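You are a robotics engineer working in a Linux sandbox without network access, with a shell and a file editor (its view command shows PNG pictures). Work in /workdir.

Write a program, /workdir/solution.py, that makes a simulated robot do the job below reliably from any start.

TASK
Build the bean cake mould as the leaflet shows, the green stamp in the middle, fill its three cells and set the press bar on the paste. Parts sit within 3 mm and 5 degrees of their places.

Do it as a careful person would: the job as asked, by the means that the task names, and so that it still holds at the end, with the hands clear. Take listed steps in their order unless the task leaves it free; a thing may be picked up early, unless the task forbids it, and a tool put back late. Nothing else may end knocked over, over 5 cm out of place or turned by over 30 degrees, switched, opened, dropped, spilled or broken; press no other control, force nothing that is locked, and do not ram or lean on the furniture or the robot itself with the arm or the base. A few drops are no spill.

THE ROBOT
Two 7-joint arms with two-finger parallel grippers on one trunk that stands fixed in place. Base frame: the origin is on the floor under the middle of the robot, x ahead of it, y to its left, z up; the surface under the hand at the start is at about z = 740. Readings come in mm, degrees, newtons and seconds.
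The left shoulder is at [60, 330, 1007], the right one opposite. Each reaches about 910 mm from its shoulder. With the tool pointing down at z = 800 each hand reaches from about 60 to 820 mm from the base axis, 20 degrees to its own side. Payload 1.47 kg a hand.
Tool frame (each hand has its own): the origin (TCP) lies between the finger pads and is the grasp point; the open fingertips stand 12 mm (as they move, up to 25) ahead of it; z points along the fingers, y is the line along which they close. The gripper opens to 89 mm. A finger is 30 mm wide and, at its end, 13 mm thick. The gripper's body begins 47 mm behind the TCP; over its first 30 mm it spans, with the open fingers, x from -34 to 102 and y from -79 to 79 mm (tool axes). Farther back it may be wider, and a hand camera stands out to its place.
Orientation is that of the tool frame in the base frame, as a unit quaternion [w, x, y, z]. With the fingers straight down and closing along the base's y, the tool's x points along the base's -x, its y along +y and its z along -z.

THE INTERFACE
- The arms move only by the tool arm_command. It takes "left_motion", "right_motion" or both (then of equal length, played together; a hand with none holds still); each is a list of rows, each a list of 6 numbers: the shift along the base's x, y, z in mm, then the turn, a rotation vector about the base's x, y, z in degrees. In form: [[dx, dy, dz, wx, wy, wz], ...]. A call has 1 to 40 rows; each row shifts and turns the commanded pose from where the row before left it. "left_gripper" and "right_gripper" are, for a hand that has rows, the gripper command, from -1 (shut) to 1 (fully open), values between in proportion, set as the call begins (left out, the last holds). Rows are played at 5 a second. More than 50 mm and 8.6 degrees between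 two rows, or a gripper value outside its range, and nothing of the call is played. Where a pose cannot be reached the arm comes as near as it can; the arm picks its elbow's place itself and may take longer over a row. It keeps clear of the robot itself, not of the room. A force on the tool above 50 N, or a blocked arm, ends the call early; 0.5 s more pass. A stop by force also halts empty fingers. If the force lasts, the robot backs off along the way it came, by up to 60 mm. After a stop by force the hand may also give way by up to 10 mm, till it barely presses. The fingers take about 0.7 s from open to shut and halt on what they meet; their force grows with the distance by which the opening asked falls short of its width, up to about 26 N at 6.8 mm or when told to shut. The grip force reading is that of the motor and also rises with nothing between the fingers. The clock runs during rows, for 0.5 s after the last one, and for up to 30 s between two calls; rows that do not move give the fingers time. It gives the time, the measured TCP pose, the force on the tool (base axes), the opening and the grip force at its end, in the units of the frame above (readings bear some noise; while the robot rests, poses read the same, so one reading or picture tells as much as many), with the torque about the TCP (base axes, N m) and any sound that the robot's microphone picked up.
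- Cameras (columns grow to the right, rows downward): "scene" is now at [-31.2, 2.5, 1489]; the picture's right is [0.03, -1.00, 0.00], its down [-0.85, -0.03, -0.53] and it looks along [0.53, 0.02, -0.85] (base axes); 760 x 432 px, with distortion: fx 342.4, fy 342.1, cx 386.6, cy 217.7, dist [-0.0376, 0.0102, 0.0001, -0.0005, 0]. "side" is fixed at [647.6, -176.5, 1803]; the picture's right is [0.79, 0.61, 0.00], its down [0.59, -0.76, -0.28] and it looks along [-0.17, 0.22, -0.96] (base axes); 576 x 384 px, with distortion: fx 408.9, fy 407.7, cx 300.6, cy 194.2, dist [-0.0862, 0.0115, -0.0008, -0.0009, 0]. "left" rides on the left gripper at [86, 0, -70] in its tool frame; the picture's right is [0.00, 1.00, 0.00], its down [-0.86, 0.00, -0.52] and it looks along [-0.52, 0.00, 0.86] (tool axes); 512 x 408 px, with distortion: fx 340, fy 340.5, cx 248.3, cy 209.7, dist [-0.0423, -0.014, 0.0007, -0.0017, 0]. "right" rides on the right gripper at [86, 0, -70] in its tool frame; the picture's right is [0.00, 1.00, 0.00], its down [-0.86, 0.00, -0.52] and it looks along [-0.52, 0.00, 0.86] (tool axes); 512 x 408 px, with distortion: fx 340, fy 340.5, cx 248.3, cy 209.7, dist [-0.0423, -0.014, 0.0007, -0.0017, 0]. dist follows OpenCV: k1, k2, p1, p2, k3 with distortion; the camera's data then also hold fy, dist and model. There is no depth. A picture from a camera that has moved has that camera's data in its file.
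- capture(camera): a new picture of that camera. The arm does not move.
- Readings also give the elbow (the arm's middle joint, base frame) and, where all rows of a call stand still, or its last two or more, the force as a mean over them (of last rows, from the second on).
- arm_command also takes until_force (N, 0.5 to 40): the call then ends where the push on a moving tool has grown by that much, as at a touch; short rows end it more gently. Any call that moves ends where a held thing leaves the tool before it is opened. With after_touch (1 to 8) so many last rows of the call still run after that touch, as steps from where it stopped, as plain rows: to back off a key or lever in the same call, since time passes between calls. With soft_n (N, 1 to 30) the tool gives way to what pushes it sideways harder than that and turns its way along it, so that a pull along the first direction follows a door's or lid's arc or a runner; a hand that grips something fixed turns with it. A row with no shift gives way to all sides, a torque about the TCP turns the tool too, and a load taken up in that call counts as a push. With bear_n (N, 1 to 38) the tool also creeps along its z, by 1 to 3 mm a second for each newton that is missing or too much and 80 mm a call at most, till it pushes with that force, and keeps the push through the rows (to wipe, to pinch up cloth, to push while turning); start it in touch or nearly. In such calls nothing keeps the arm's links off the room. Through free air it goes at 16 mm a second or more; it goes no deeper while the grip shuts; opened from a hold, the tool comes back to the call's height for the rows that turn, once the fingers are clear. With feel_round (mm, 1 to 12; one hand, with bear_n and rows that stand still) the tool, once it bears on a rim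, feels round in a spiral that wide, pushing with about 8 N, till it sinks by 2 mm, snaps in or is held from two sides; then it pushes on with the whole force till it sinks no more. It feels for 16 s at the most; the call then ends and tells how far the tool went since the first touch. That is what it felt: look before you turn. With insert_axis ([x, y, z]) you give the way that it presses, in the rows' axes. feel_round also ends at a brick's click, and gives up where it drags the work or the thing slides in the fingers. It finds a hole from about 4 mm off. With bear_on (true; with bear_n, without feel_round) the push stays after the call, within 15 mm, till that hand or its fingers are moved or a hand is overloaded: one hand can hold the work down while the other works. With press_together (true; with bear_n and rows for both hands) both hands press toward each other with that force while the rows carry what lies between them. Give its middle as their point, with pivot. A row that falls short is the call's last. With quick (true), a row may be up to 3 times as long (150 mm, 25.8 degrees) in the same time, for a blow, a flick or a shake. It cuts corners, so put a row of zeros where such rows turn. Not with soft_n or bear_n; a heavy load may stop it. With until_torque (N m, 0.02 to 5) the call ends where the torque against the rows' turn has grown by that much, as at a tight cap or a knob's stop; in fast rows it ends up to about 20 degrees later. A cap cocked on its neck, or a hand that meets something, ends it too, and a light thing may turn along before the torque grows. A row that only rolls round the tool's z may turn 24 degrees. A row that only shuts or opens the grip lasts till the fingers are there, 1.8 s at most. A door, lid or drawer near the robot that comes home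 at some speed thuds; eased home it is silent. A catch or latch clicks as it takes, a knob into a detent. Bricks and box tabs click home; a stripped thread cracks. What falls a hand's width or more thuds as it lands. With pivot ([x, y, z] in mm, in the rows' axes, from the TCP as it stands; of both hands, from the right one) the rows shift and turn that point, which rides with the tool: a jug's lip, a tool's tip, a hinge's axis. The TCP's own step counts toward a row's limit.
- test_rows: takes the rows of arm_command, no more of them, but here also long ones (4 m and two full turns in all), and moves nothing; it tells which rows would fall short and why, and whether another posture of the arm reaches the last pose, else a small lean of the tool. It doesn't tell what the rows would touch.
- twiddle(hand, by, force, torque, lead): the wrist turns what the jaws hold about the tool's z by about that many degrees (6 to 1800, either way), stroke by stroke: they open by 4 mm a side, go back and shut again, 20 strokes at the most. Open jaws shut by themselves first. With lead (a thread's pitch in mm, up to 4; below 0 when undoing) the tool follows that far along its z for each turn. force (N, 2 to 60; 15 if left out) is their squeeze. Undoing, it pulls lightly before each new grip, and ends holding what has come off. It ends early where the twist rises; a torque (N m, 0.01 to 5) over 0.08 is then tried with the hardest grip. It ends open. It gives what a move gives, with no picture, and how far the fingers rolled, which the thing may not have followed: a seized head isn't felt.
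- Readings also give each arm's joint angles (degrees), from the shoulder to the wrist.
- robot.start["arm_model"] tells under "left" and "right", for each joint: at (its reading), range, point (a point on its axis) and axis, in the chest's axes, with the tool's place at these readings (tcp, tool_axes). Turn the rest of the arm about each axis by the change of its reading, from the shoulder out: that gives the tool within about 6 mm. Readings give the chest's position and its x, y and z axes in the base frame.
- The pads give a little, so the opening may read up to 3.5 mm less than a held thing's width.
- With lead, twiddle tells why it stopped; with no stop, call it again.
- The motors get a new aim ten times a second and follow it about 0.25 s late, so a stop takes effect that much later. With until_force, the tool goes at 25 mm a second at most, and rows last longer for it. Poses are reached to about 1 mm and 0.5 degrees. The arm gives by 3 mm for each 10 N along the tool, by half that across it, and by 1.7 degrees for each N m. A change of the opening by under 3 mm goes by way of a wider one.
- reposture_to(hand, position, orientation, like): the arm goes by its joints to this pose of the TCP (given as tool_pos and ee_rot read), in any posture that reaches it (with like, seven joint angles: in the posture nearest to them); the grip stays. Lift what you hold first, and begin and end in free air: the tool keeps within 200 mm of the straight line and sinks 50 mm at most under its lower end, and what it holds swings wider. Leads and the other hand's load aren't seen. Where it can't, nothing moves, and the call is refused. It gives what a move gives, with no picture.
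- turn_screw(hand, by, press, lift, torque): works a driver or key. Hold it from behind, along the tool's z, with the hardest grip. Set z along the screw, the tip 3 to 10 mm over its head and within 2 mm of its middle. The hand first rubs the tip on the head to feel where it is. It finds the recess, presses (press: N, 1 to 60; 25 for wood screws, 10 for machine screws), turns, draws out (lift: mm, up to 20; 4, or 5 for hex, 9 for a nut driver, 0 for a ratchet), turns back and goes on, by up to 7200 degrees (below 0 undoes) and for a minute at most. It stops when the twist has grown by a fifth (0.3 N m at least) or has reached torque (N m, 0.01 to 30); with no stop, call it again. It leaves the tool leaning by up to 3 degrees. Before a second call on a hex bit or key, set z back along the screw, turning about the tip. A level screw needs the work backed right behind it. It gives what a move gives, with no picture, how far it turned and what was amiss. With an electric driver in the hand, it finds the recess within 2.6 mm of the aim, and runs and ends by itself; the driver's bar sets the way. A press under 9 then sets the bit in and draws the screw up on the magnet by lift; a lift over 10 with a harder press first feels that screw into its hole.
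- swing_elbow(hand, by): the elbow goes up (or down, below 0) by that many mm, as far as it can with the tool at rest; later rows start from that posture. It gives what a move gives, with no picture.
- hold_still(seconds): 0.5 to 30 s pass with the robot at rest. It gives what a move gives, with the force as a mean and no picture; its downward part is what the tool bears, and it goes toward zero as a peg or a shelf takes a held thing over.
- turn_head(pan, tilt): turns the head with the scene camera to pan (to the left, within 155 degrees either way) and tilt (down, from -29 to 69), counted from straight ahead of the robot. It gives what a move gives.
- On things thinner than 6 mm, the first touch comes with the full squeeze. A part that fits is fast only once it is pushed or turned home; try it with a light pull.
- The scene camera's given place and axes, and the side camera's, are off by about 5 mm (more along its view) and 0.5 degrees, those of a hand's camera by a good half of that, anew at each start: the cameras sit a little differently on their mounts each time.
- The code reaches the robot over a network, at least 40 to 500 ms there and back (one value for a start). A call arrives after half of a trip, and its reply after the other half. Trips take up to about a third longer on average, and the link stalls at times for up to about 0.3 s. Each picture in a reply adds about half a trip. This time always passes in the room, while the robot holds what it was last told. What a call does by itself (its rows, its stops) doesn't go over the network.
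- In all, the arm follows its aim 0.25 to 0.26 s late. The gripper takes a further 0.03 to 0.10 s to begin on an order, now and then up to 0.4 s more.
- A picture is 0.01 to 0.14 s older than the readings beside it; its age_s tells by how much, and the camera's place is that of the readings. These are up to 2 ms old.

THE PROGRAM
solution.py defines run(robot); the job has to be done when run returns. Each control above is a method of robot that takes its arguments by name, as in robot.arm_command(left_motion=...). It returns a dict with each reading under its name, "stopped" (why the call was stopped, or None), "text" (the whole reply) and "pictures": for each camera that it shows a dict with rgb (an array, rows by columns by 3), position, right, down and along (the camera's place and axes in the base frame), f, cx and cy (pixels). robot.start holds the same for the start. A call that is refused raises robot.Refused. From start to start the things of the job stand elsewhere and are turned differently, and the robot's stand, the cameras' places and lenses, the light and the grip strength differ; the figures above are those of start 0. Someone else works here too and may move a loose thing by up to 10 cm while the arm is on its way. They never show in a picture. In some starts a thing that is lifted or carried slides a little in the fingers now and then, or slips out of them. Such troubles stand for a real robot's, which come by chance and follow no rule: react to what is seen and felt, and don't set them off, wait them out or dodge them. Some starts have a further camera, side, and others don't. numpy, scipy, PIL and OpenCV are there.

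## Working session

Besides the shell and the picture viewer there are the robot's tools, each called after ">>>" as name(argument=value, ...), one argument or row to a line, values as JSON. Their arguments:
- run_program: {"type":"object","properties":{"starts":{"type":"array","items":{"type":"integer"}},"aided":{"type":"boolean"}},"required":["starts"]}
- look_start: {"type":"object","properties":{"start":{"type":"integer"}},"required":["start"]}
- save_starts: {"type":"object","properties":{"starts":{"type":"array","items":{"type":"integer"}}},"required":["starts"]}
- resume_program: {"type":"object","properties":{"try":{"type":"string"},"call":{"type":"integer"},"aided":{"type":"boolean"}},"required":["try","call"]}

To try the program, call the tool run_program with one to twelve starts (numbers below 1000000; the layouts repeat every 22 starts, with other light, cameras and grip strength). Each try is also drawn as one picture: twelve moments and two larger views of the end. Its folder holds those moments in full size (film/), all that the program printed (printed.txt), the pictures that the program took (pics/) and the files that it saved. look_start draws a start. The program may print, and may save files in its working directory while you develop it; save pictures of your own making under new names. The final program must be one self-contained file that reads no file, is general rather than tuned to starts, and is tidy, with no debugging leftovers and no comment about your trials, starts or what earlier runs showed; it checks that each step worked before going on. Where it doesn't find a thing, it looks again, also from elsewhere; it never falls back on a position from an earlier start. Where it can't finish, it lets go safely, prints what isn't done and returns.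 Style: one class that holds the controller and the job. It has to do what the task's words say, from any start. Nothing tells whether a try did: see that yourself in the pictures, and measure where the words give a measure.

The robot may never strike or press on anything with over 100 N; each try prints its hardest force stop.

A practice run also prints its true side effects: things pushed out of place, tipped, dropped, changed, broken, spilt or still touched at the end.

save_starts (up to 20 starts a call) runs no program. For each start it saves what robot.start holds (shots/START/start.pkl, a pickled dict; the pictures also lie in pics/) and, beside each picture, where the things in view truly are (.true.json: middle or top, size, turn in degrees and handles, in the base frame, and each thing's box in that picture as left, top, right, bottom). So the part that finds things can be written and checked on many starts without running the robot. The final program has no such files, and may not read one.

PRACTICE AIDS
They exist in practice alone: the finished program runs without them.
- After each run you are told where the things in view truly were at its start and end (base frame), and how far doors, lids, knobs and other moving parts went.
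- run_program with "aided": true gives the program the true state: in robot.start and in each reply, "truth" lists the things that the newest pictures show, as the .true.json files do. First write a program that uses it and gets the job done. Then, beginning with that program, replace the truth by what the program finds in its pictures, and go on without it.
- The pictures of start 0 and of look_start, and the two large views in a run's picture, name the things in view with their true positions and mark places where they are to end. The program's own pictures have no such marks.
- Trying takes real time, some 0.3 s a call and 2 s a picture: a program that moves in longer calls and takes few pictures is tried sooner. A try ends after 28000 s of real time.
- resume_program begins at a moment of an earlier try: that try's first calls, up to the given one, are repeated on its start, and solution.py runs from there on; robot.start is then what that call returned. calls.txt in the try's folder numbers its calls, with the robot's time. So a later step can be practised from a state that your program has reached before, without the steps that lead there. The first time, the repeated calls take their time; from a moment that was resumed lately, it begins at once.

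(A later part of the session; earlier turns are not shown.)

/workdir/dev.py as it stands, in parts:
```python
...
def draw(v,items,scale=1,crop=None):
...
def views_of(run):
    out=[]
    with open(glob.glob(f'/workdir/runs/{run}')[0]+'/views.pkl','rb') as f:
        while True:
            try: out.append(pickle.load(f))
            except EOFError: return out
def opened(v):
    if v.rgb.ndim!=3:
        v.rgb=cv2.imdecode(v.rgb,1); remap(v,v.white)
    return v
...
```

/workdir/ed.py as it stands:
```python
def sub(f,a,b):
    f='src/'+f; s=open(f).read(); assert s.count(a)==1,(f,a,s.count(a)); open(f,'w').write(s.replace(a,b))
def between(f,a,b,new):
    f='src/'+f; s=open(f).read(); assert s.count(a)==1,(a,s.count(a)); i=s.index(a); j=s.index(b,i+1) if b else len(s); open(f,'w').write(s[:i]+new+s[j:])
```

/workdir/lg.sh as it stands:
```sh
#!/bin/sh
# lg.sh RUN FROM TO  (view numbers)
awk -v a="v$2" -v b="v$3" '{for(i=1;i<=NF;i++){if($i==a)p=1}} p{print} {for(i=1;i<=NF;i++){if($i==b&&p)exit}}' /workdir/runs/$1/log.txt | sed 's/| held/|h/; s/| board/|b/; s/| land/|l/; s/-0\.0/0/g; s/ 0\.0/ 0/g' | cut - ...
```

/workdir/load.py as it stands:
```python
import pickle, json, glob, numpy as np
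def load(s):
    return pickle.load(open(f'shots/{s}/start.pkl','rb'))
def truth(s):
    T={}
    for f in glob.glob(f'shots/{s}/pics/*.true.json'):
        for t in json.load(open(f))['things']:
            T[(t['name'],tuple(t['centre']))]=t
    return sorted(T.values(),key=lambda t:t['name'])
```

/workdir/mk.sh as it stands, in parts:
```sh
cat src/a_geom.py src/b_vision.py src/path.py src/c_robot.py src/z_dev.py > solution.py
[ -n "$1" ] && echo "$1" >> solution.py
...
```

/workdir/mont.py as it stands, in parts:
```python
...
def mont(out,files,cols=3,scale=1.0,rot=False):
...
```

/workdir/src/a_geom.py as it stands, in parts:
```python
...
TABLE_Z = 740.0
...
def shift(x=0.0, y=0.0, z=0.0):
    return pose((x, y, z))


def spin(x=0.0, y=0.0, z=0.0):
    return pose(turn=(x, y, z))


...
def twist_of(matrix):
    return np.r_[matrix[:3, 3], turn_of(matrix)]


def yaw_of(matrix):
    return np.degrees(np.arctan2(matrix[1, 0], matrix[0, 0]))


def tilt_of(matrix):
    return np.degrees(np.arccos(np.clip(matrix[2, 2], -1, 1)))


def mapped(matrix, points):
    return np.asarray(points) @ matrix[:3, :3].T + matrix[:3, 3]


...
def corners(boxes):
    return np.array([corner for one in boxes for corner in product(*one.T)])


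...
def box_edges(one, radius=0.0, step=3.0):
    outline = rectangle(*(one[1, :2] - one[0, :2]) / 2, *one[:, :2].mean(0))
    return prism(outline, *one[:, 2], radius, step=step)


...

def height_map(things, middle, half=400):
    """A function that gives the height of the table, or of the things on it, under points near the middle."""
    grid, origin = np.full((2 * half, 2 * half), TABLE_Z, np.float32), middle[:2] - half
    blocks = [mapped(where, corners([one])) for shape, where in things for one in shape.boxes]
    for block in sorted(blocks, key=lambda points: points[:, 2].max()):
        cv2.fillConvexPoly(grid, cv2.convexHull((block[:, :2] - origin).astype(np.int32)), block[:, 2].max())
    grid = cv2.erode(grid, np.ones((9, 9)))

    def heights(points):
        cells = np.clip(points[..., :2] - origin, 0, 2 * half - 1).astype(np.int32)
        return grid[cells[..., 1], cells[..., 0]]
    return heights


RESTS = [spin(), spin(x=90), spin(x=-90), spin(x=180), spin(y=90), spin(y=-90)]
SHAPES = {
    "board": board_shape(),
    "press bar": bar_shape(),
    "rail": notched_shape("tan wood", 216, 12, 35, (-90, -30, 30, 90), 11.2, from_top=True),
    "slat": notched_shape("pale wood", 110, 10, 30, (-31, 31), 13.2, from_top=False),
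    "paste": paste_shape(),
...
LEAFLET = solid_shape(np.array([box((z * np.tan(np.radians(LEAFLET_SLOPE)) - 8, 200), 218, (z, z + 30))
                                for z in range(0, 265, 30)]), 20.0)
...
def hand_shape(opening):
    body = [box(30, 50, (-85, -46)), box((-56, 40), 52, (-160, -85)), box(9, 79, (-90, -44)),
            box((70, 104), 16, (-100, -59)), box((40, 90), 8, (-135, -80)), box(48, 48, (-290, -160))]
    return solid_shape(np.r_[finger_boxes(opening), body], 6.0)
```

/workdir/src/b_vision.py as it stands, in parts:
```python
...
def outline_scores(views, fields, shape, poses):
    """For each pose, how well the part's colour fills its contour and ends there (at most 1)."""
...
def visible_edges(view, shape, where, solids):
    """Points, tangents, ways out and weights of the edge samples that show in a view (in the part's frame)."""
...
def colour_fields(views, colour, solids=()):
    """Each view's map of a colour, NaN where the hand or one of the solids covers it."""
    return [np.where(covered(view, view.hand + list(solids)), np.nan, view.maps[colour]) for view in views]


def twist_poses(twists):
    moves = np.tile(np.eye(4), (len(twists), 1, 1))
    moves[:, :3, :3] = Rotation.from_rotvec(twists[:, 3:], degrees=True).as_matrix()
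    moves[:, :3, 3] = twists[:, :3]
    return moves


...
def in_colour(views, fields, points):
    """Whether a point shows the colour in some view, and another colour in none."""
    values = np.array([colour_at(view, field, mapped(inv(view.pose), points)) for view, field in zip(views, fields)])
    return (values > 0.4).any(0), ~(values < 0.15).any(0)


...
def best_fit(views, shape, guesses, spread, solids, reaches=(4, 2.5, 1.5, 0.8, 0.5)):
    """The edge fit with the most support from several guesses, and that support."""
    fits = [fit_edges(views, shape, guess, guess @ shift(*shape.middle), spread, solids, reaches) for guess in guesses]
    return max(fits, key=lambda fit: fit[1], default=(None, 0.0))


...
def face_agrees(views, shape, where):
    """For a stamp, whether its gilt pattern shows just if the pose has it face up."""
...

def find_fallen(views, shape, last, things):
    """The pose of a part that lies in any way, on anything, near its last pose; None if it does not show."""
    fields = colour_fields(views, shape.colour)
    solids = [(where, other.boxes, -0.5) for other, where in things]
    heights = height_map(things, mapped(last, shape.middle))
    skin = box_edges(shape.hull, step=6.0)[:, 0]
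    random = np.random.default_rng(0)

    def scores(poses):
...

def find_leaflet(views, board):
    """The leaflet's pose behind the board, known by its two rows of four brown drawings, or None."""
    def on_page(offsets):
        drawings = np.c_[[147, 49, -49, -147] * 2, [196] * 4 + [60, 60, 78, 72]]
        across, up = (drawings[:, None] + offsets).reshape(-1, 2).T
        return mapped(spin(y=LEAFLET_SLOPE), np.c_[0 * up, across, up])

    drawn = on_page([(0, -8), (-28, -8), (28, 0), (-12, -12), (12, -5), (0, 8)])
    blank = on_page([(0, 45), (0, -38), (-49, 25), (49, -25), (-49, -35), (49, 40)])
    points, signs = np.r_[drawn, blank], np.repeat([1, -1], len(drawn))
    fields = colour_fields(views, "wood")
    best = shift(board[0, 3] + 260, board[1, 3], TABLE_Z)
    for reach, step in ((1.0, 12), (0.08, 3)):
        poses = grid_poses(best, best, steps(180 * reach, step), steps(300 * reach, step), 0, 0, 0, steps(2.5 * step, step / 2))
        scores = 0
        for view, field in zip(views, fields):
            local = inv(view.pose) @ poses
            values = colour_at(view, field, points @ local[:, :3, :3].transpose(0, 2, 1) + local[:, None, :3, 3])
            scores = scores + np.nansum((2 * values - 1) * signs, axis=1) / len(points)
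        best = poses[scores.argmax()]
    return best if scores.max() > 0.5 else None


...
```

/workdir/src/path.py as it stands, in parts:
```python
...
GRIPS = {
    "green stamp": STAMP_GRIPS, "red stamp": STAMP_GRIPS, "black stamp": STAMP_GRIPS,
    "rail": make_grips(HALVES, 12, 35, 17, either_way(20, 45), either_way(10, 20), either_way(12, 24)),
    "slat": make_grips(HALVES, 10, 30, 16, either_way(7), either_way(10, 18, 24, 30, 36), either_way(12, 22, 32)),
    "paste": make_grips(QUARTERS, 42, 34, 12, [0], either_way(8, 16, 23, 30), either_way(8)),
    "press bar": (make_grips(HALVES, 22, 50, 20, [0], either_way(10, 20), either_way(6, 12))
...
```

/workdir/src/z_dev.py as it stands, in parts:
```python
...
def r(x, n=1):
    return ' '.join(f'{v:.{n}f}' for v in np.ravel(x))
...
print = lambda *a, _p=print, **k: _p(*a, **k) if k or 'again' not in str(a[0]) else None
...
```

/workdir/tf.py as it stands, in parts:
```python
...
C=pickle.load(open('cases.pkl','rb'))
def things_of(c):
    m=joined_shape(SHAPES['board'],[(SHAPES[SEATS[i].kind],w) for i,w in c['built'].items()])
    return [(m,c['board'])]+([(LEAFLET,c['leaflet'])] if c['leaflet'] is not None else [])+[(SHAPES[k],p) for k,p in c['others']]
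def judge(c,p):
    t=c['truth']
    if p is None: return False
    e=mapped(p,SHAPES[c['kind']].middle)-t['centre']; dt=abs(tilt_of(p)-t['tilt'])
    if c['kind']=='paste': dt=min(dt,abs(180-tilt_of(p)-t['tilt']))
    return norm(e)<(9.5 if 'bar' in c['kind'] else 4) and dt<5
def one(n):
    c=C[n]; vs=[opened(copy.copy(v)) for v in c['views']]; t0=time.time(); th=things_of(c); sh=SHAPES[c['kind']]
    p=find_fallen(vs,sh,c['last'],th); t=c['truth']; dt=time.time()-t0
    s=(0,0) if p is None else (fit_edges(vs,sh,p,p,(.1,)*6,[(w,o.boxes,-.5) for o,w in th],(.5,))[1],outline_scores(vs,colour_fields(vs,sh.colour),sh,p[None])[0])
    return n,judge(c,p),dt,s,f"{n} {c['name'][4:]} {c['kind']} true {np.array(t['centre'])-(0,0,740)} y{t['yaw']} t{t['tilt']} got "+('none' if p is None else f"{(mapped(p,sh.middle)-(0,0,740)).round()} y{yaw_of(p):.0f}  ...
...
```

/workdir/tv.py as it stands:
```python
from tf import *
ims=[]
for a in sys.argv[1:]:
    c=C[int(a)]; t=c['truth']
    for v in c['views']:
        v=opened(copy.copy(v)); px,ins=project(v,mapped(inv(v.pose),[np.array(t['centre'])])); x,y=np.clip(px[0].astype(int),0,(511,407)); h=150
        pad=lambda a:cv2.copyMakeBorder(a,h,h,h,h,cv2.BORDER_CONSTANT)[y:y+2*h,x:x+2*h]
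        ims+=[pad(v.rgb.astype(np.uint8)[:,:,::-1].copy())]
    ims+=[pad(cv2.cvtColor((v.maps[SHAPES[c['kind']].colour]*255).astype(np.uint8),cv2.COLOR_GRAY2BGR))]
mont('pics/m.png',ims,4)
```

View /workdir/pics/m.png

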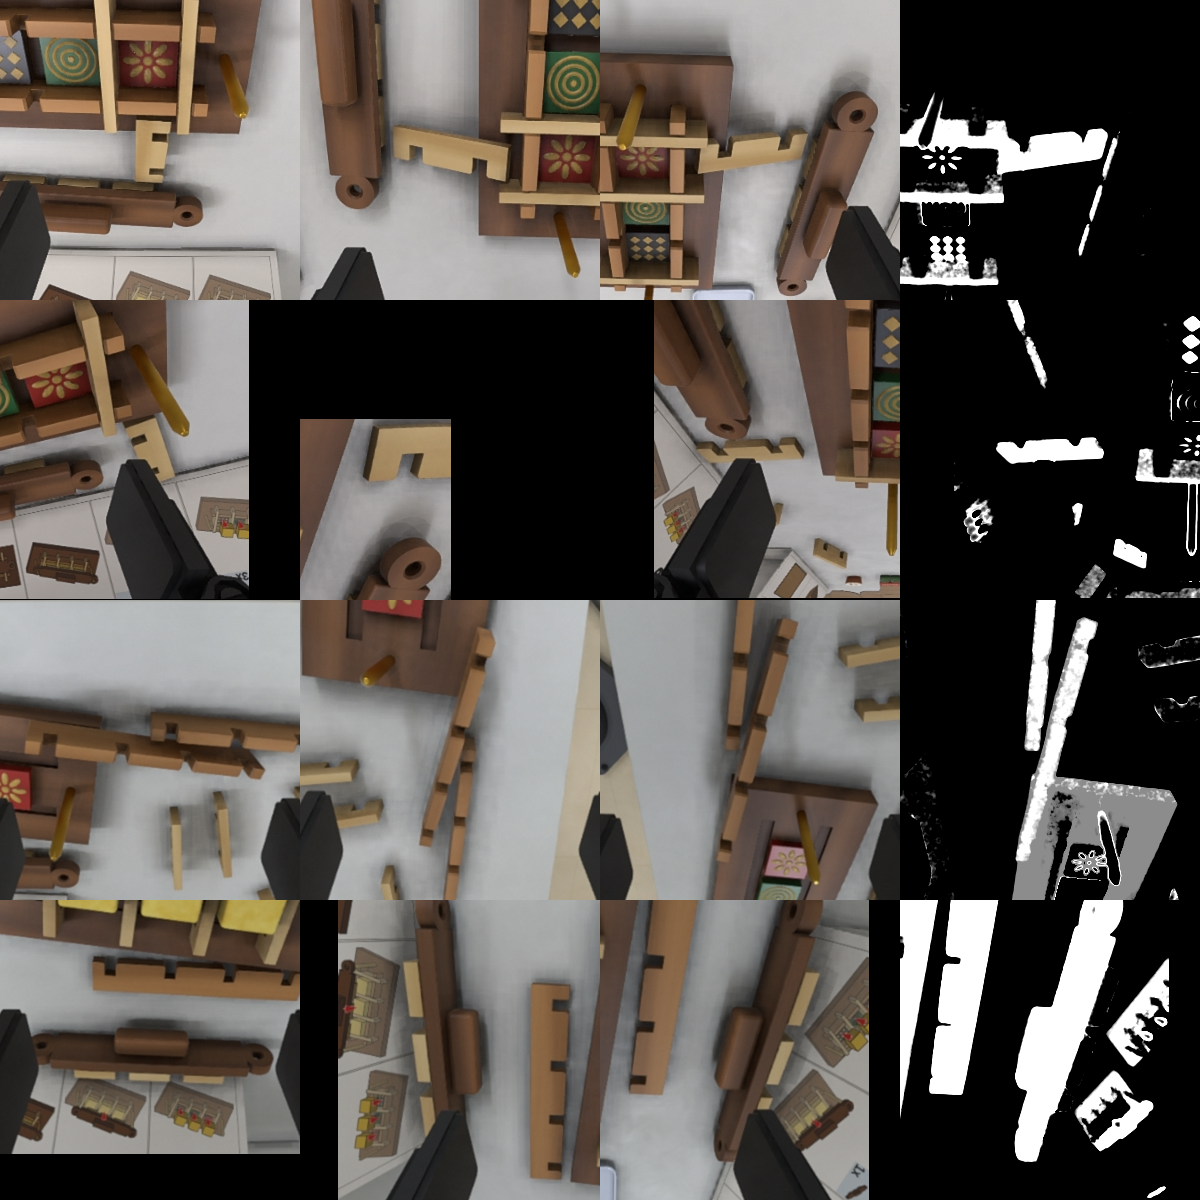

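```bash
cd /workdir && export OMP_NUM_THREADS=1 && cat > e.py <<'E'
from ed import *
between('a_geom.py','def height_map(','RESTS = ','''def height_map(things, middle, margin=0, half=600):
    """A function that gives the height of the table, or of the things on it, within a margin of points."""
    grid, origin = np.full((2 * half, 2 * half), TABLE_Z, np.float32), middle[:2] - half
    blocks = [mapped(where, corners([one])) for shape, where in things for one in shape.boxes]
    for block in sorted(blocks, key=lambda points: points[:, 2].max()):
        cv2.fillConvexPoly(grid, cv2.convexHull((block[:, :2] - origin).astype(np.int32)), block[:, 2].max())
    grid = cv2.dilate(grid, cv2.getStructuringElement(cv2.MORPH_ELLIPSE, (2 * margin + 1,) * 2))

    def heights(points):
        cells = np.clip(points[..., :2] - origin, 0, 2 * half - 1).astype(np.int32)
        return grid[cells[..., 1], cells[..., 0]]
    return heights


''')
between('b_vision.py','def find_fallen(','def find_leaflet','''def find_fallen(views, shape, last, things, scatter=60):
    """The pose of a part that lies in any way, on anything, round its last pose, and its support."""
    things = [(other, where @ shift(25) if other is LEAFLET else where) for other, where in things]
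    solids = [(where, other.boxes, -0.5) for other, where in things]
    fields = colour_fields(views, shape.colour)
    heights = height_map(things, mapped(last, shape.middle))
    core = np.concatenate([box_edges(one + [[2], [-2]], step=14.0)[:, 0] for one in shape.boxes])
    random = np.random.default_rng(0)

    def misfit(poses):
        """How much each pose floats in the air or reaches into other things."""
        points = core @ poses[:, :3, :3].transpose(0, 2, 1) + poses[:, None, :3, 3]
        above = points[..., 2] - heights(points)
        return 0.02 * np.maximum(0, above.min(1) - 7) + 1.5 * (above < -2).mean(1)

    def scores(poses):
        return outline_scores(views, fields, shape, poses) - misfit(poses)

    def moved(poses, twists):
        return poses @ shift(*shape.middle) @ twist_poses(twists) @ shift(*-shape.middle)

    def rated(guesses):
        where, support = best_fit(views, shape, guesses, (5, 5, 5, 10, 10, 10), solids)
        where, support = best_fit(views, shape, [where], (5, 5, 5, 10, 10, 10), solids)
        sound = misfit(where[None])[0] < 0.3 and face_agrees(views, shape, where)
        return sound * (support + 0.5 * scores(where[None])[0]), support * sound, where

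    places = random.normal(mapped(last, shape.middle), scatter, (300000, 3))
    places[:, 2] = heights(places) + random.uniform(0, 45, len(places))
    places = places[np.logical_and(*in_colour(views, fields, places))]
    if not len(places):
        return None, 0.0
    found = []
    for rest in RESTS:
        twists = np.c_[random.choice(places, 8000), np.zeros((8000, 2)), random.normal(yaw_of(last), 15, 8000)]
        twists[::2, 5] = random.uniform(-180, 180, 4000)
        poses = moved(twist_poses(twists) @ rest @ shift(*-shape.middle), random.normal(0, (0, 0, 0, 10, 7, 0), (8000, 6)))
        for keep, spread in ((120, 4), (60, 3), (30, 2), (15, 2), (8, 1), (4, 1)):
            poses = poses[np.argsort(-np.concatenate([scores(some) for some in np.array_split(poses, 4)]))[:keep]]
            poses = np.r_[poses, moved(np.repeat(poses, 1200 // keep, 0), random.normal(0, spread, (1200, 6)))]
        found.append(rated(poses[:4]))
    for _, _, where in sorted(found, key=lambda one: -one[0])[:2]:
        found += [rated([where @ shift(*shape.middle) @ rest @ shift(*-shape.middle)]) for rest in RESTS[1:]]
    _, support, where = max(found, key=lambda one: one[0])
    if shape.colour == "yellow" and where[2, 2] < -0.3:
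        where = where @ shift(*shape.middle) @ spin(x=180) @ shift(*-shape.middle)
    return where, support


''')
E
python3 e.py; sed -i "s/p=find_fallen(vs,sh,c\['last'\],th);/p,sup=find_fallen(vs,sh,c['last'],th);/; s/s=(0,0) if p is None else (fit_edges(vs,sh,p,p,(.1,)\*6,\[(w,o.boxes,-.5) for o,w in th\],(.5,))\[1\],/s=(0,0) if p is None else (sup,/" tf.py; python3 tf.py
```

```text
BAD 19 start32:72 rail true [650. -29.  38.] y-95.0 t0 got [659. -42.  43.] y85 t81 sup 0.38 col 0.58
BAD 37 start34:195 slat true [543. 109.  15.] y-176.0 t0 got [516. 170.  15.] y-71 t0 sup 0.87 col 0.89
64 of 66 mean time 13.6
```

```bash
cd /workdir && export OMP_NUM_THREADS=1 && sed -i 's/1.5 \* (above < -2).mean(1)/1.5 * (above < -3.5).mean(1)/' src/b_vision.py && python3 tf.py 19 37 && python3 - <<'E'
from tf import *
c=C[37]; print([(k,p[:3,3].round()) for k,p in c['others'] if k=='slat'],c['last'][:3,3],[t['centre'] for t in c['views'][0].truth if 'slat' in t['name']])
E
grep -E "TAKE slat|survey" runs/017_start34/log.txt | cut -c1-100; python3 tv.py 37 50
```

```text
BAD 37 start34:195 slat true [543. 109.  15.] y-176.0 t0 got [516. 170.  15.] y-71 t0 sup 0.87 col 0.89
1 of 2 mean time 18.9
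[('slat', array([739., 132., 740.])), ('slat', array([541., 389., 740.]))] [546.51  81.83 879.47] [[739.0, 132.0, 755.0], [555.0, 22.0, 781.0], [543.0, 109.0, 755.0], [516.0, 171.0, 755.0]]
survey #56 v14 board 567.3 -64.5 740.0 -0.1 -0.0 90.1 missing [] leaflet 783 -149 740 0 0 3
TAKE slat left #570 v180 t=1217 at 677 209 740 162 cost 34.2 tilt 24 cant 0 cam -18 tool tilt 24
TAKE slat left #595 v189 t=1272 at 541 391 740 131 cost 34.7 tilt 24 cant 0 cam 132 tool tilt 23
TAKE slat left #620 v195 t=1330 at 541 389 740 131 cost 33.3 tilt 24 cant 0 cam 131 tool tilt 24
TAKE slat left #635 v199 t=1378 at 516 170 740 -71 cost 33.4 tilt 24 cant 0 cam 109 tool tilt 24
TAKE slat left #662 v209 t=1432 at 739 132 740 -1 cost 12.6 tilt 0 cant 0 cam -1 tool tilt 0
TAKE slat left #687 v218 t=1471 at 544 111 775 -3 cost 11.2 tilt 165 cant 0 cam -77 tool tilt 12
TAKE slat left #703 v222 t=1520 at 543 108 740 4 cost 19.8 tilt 24 cant 0 cam 4 tool tilt 24
```

View /workdir/pics/m.png

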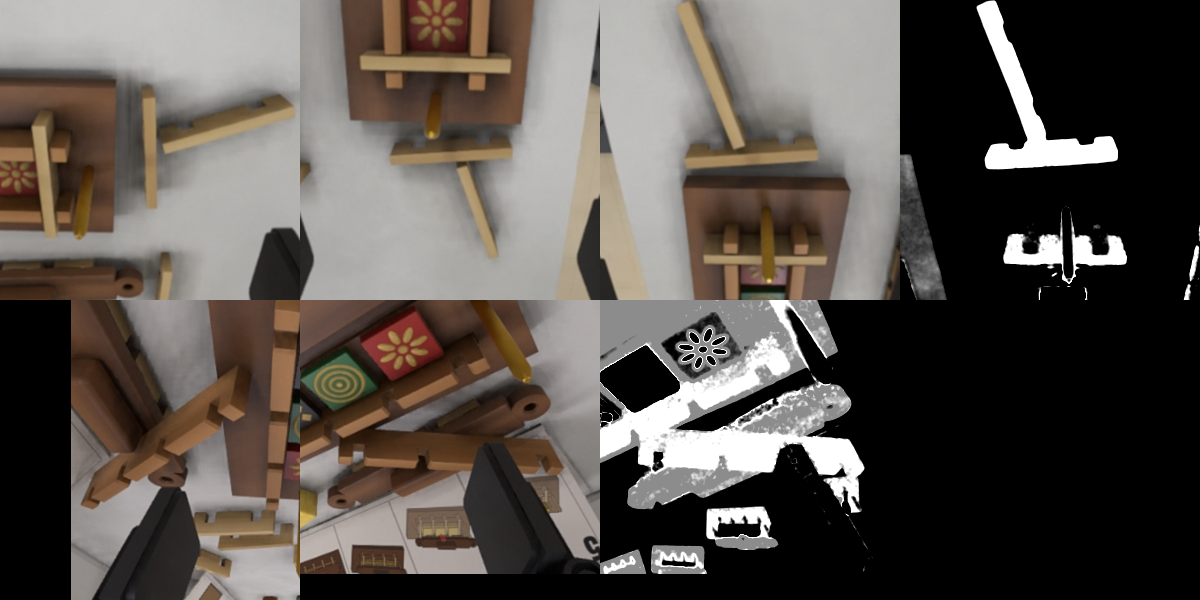

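```bash
cd /workdir && export OMP_NUM_THREADS=1 && cat > tf2.py <<'E'
from tf import *
def neg(n):
    c=C[n]; vs=[opened(copy.copy(v)) for v in c['views']]; th=things_of(c); sh=SHAPES[c['kind']]
    p,sup=find_fallen(vs,sh,c['last'],th)
    if not judge(c,p): return []
    out=[(c['kind'],True,sup,outline_scores(vs,colour_fields(vs,sh.colour),sh,p[None])[0],n,p)]
    th.append((sh,p))
    for k in {c['kind'],list(GRIPS)[n%7]}:
        s=SHAPES[k]; q,su=find_fallen(vs,s,c['last'],th,90)
        if q is not None: out.append((k,False,su,outline_scores(vs,colour_fields(vs,s.colour),s,q[None])[0],n,q))
    return out
if __name__=='__main__':
    with Pool(2) as P: R=sum(P.map(neg,range(1,len(C),2),1),[])
    for k in GRIPS:
        print(k,'true',sorted((round(float(r[2]),2),round(float(r[3]),2)) for r in R if r[0]==k and r[1])[:4],'false',sorted((round(float(r[2]),2),round(float(r[3]),2),r[4]) for r in R if r[0]==k and not r[1])[::-1][:4])
E
python3 tf2.py
```

```text
Still running in the background as job /tmp/bash_jobs.1000/71941991206d (pid 4573).
```

```bash
cd /workdir && cat /tmp/bash_jobs.1000/71941991206d/stdout; tail -3 /tmp/bash_jobs.1000/71941991206d/stderr; export OMP_NUM_THREADS=1; cat > t19.py <<'E'
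from dev import *
ims=[]
for run,idx in (('017_start32',(155,168,187)),('017_start30',(152,157))):
    V=views_of(run)
    for i in idx:
        v=opened(V[i]); j=v.job; t=j['pose']@j['take']
        T=min([t for t in v.truth if 'slat' in t['name']],key=lambda t:norm(np.array(t['centre'])-mapped(j['pose'],SHAPES['slat'].middle)))
        print(run,i,'tool-target',twist_of(inv(t)@v.tool),'est-true',mapped(j['pose'],SHAPES['slat'].middle)-T['centre'],'open',v.opening,'tilt',180-tilt_of(t),'low',mapped(t,hand_shape(39).points)[:,2].min()-740)
        ims.append(draw(v,[('slat',j['pose'])],.8))
mont('pics/m.png',ims,3)
E
python3 t19.py; ./lg.sh 017_start32 153 158 | head; sed -n '/^55[0-9] /p' runs/017_start32/calls.txt | head -5
```

```text
green stamp true [(0.93, 0.96), (0.94, 0.99), (0.97, 0.98), (0.97, 1.0)] false [(0.78, 0.99, 63), (0.77, 0.86, 35), (0.68, 0.55, 21), (0.61, 0.66, 7)]
red stamp true [(0.92, 1.0)] false [(0.7, 0.43, 15), (0.67, 0.47, 57), (0.54, 0.5, 1), (0.52, 0.51, 43)]
black stamp true [(0.86, 0.58), (0.91, 0.79), (0.93, 0.68), (0.96, 0.75)] false [(0.93, 0.4, 9), (0.88, 0.3, 23), (0.81, 0.46, 65), (0.78, 0.47, 43)]
rail true [(0.89, 0.72), (0.93, 0.7), (0.93, 0.87), (0.94, 0.64)] false [(0.6, 0.58, 17), (0.6, 0.5, 59), (0.56, 0.42, 35), (0.53, 0.53, 3)]
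slat true [(0.9, 0.79), (0.94, 0.87), (0.94, 0.96), (0.96, 0.89)] false [(0.99, 0.86, 25), (0.8, 0.77, 53), (0.73, 0.54, 21), (0.7, 0.7, 39)]
paste true [(0.97, 0.82), (0.98, 1.0), (0.98, 1.0), (0.98, 1.0)] false [(0.9, 0.65, 51), (0.89, 0.69, 33), (0.82, 0.78, 39), (0.75, 0.73, 13)]
press bar true [(0.81, 0.81)] false [(0.53, 0.55, 27), (0.49, 0.35, 13), (0.47, 0.48, 65), (0.45, 0.51, 41)]
017_start32 155 tool-target [  0.07   0.5  -24.51  -0.16   0.1   -0.04] est-true [-0.44 -0.49 -0.69] open 38.7 tilt 0.2514810297567749 low 1.9010629434008024
017_start32 168 tool-target [  0.81   0.66 -25.04  -0.25  -0.04   0.04] est-true [ 0.19 -0.42 -0.28] open 39.0 tilt 0.4855905184534208 low 2.265006967730187
017_start32 187 tool-target [  0.33  -0.11 -23.02   0.23   0.14   0.04] est-true [ 0.23 -0.25 -0.31] open 39.0 tilt 0.8968150174866025 low 2.0536987199536725
017_start30 152 tool-target [ -1.79  -2.81 -25.9    0.25   0.1    0.21] est-true [ 1.09  0.78 -0.67] open 39.4 tilt 18.82190655734567 low 11.515357643637344
017_start30 157 tool-target [ -1.4    0.59 -27.44  -0.15   0.07  -0.02] est-true [ 1.46  0.58 -1.19] open 38.5 tilt 18.753935545589968 low 10.923905448105643
  FOUND #552 v153 713 299 4 yaw 55 tilt 90 true 714 300 5 yaw 54 tilt 90
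 RESCUE handover 19s
TAKE slat left #552 v153 t=1279 at 726 291 744 42 cost 0.1 tilt 90 cant 0 cam -35 tool tilt 0
  refind True 0.2 -0.2 0.1 -0.1 sup 0.98
  refind True 0.1 0.1 0 0.1 sup 0.96
  SETBACK the hand met something #559 v155 last 726 291 4 board 326 -78
  recheck True 0.1 -0.4 -0.3 0.3 sup 0.98
  FOUND #572 v158 714 300 5 yaw 55 tilt 90 true 714 300 5 yaw 55 tilt 90
550 1307.9 s arm_command
551 1308.3 s capture
552 1311.5 s arm_command
553 1311.8 s capture
554 1314.6 s arm_command
```

View /workdir/pics/m.png

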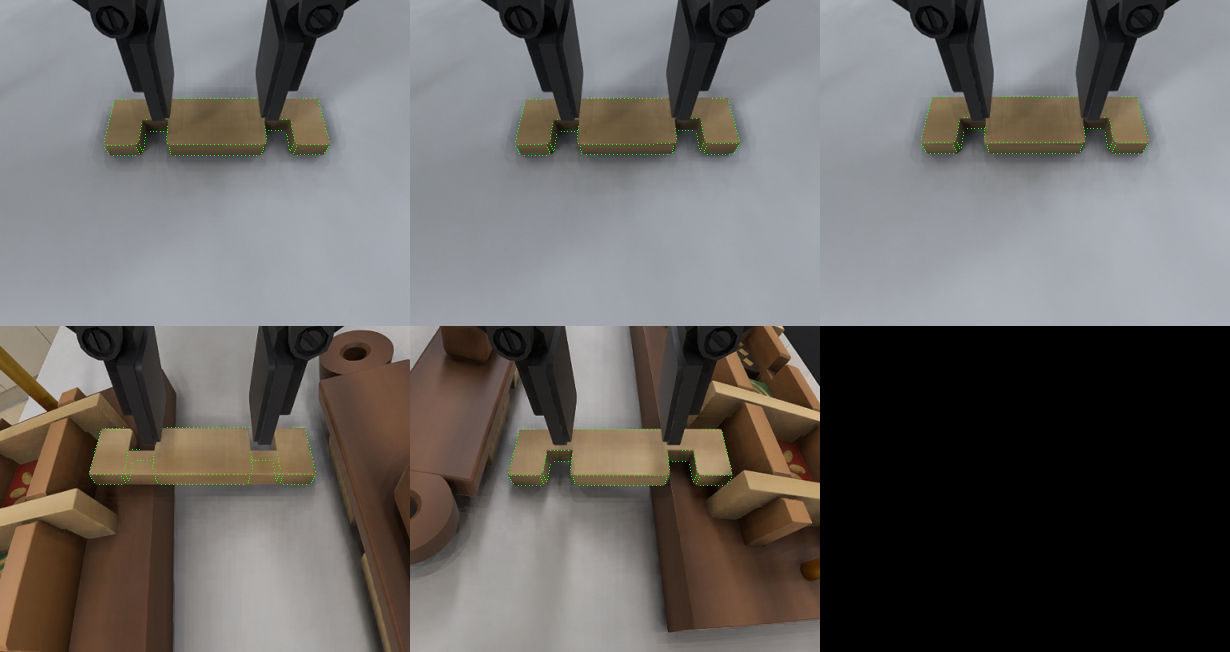

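```bash
cd /workdir && export OMP_NUM_THREADS=1 && cat > tf3.py <<'E'
from tf import *
def neg(a):
    n,k=a
    c=C[n]; vs=[opened(copy.copy(v)) for v in c['views']]; th=things_of(c); sh=SHAPES[c['kind']]
    p,sup=find_fallen(vs,sh,c['last'],th); th.append((sh,p))
    s=SHAPES[k]; q,su=find_fallen(vs,s,c['last'],th,90)
    if q is None: return np.zeros((10,10,3),np.uint8)
    print(n,k,round(su,2),(mapped(q,s.middle)-(0,0,740)).round(),round(tilt_of(q)),flush=True)
    v=max(vs,key=lambda v:len(visible_edges(v,s,q,v.hand)[0]))
    return cv2.resize(draw(v,[(k,q)],2,crop=70),(240,240))
if __name__=='__main__':
    A=[(63,'green stamp'),(35,'green stamp'),(9,'black stamp'),(23,'black stamp'),(65,'black stamp'),(25,'slat'),(53,'slat'),(51,'paste'),(33,'paste'),(39,'paste')]
    with Pool(2) as P: mont('pics/m.png',P.map(neg,A,1),5)
E
python3 tf3.py
```

```text
63 green stamp 0.78 [587.  64.  52.] 68
35 green stamp 0.77 [ 494. -670.   22.] 114
9 black stamp 0.93 [596. 160.  18.] 88
23 black stamp 0.88 [638. 325.  25.] 89
25 slat 0.99 [786.  94.   4.] 90
65 black stamp 0.81 [885. 283.  77.] 60
53 slat 0.8 [ 582. -100.   72.] 100
51 paste 0.9 [630. 133.  89.] 18
39 paste 0.82 [556. -71.  88.] 89
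33 paste 0.89 [ 699. -222.   35.] 29
```

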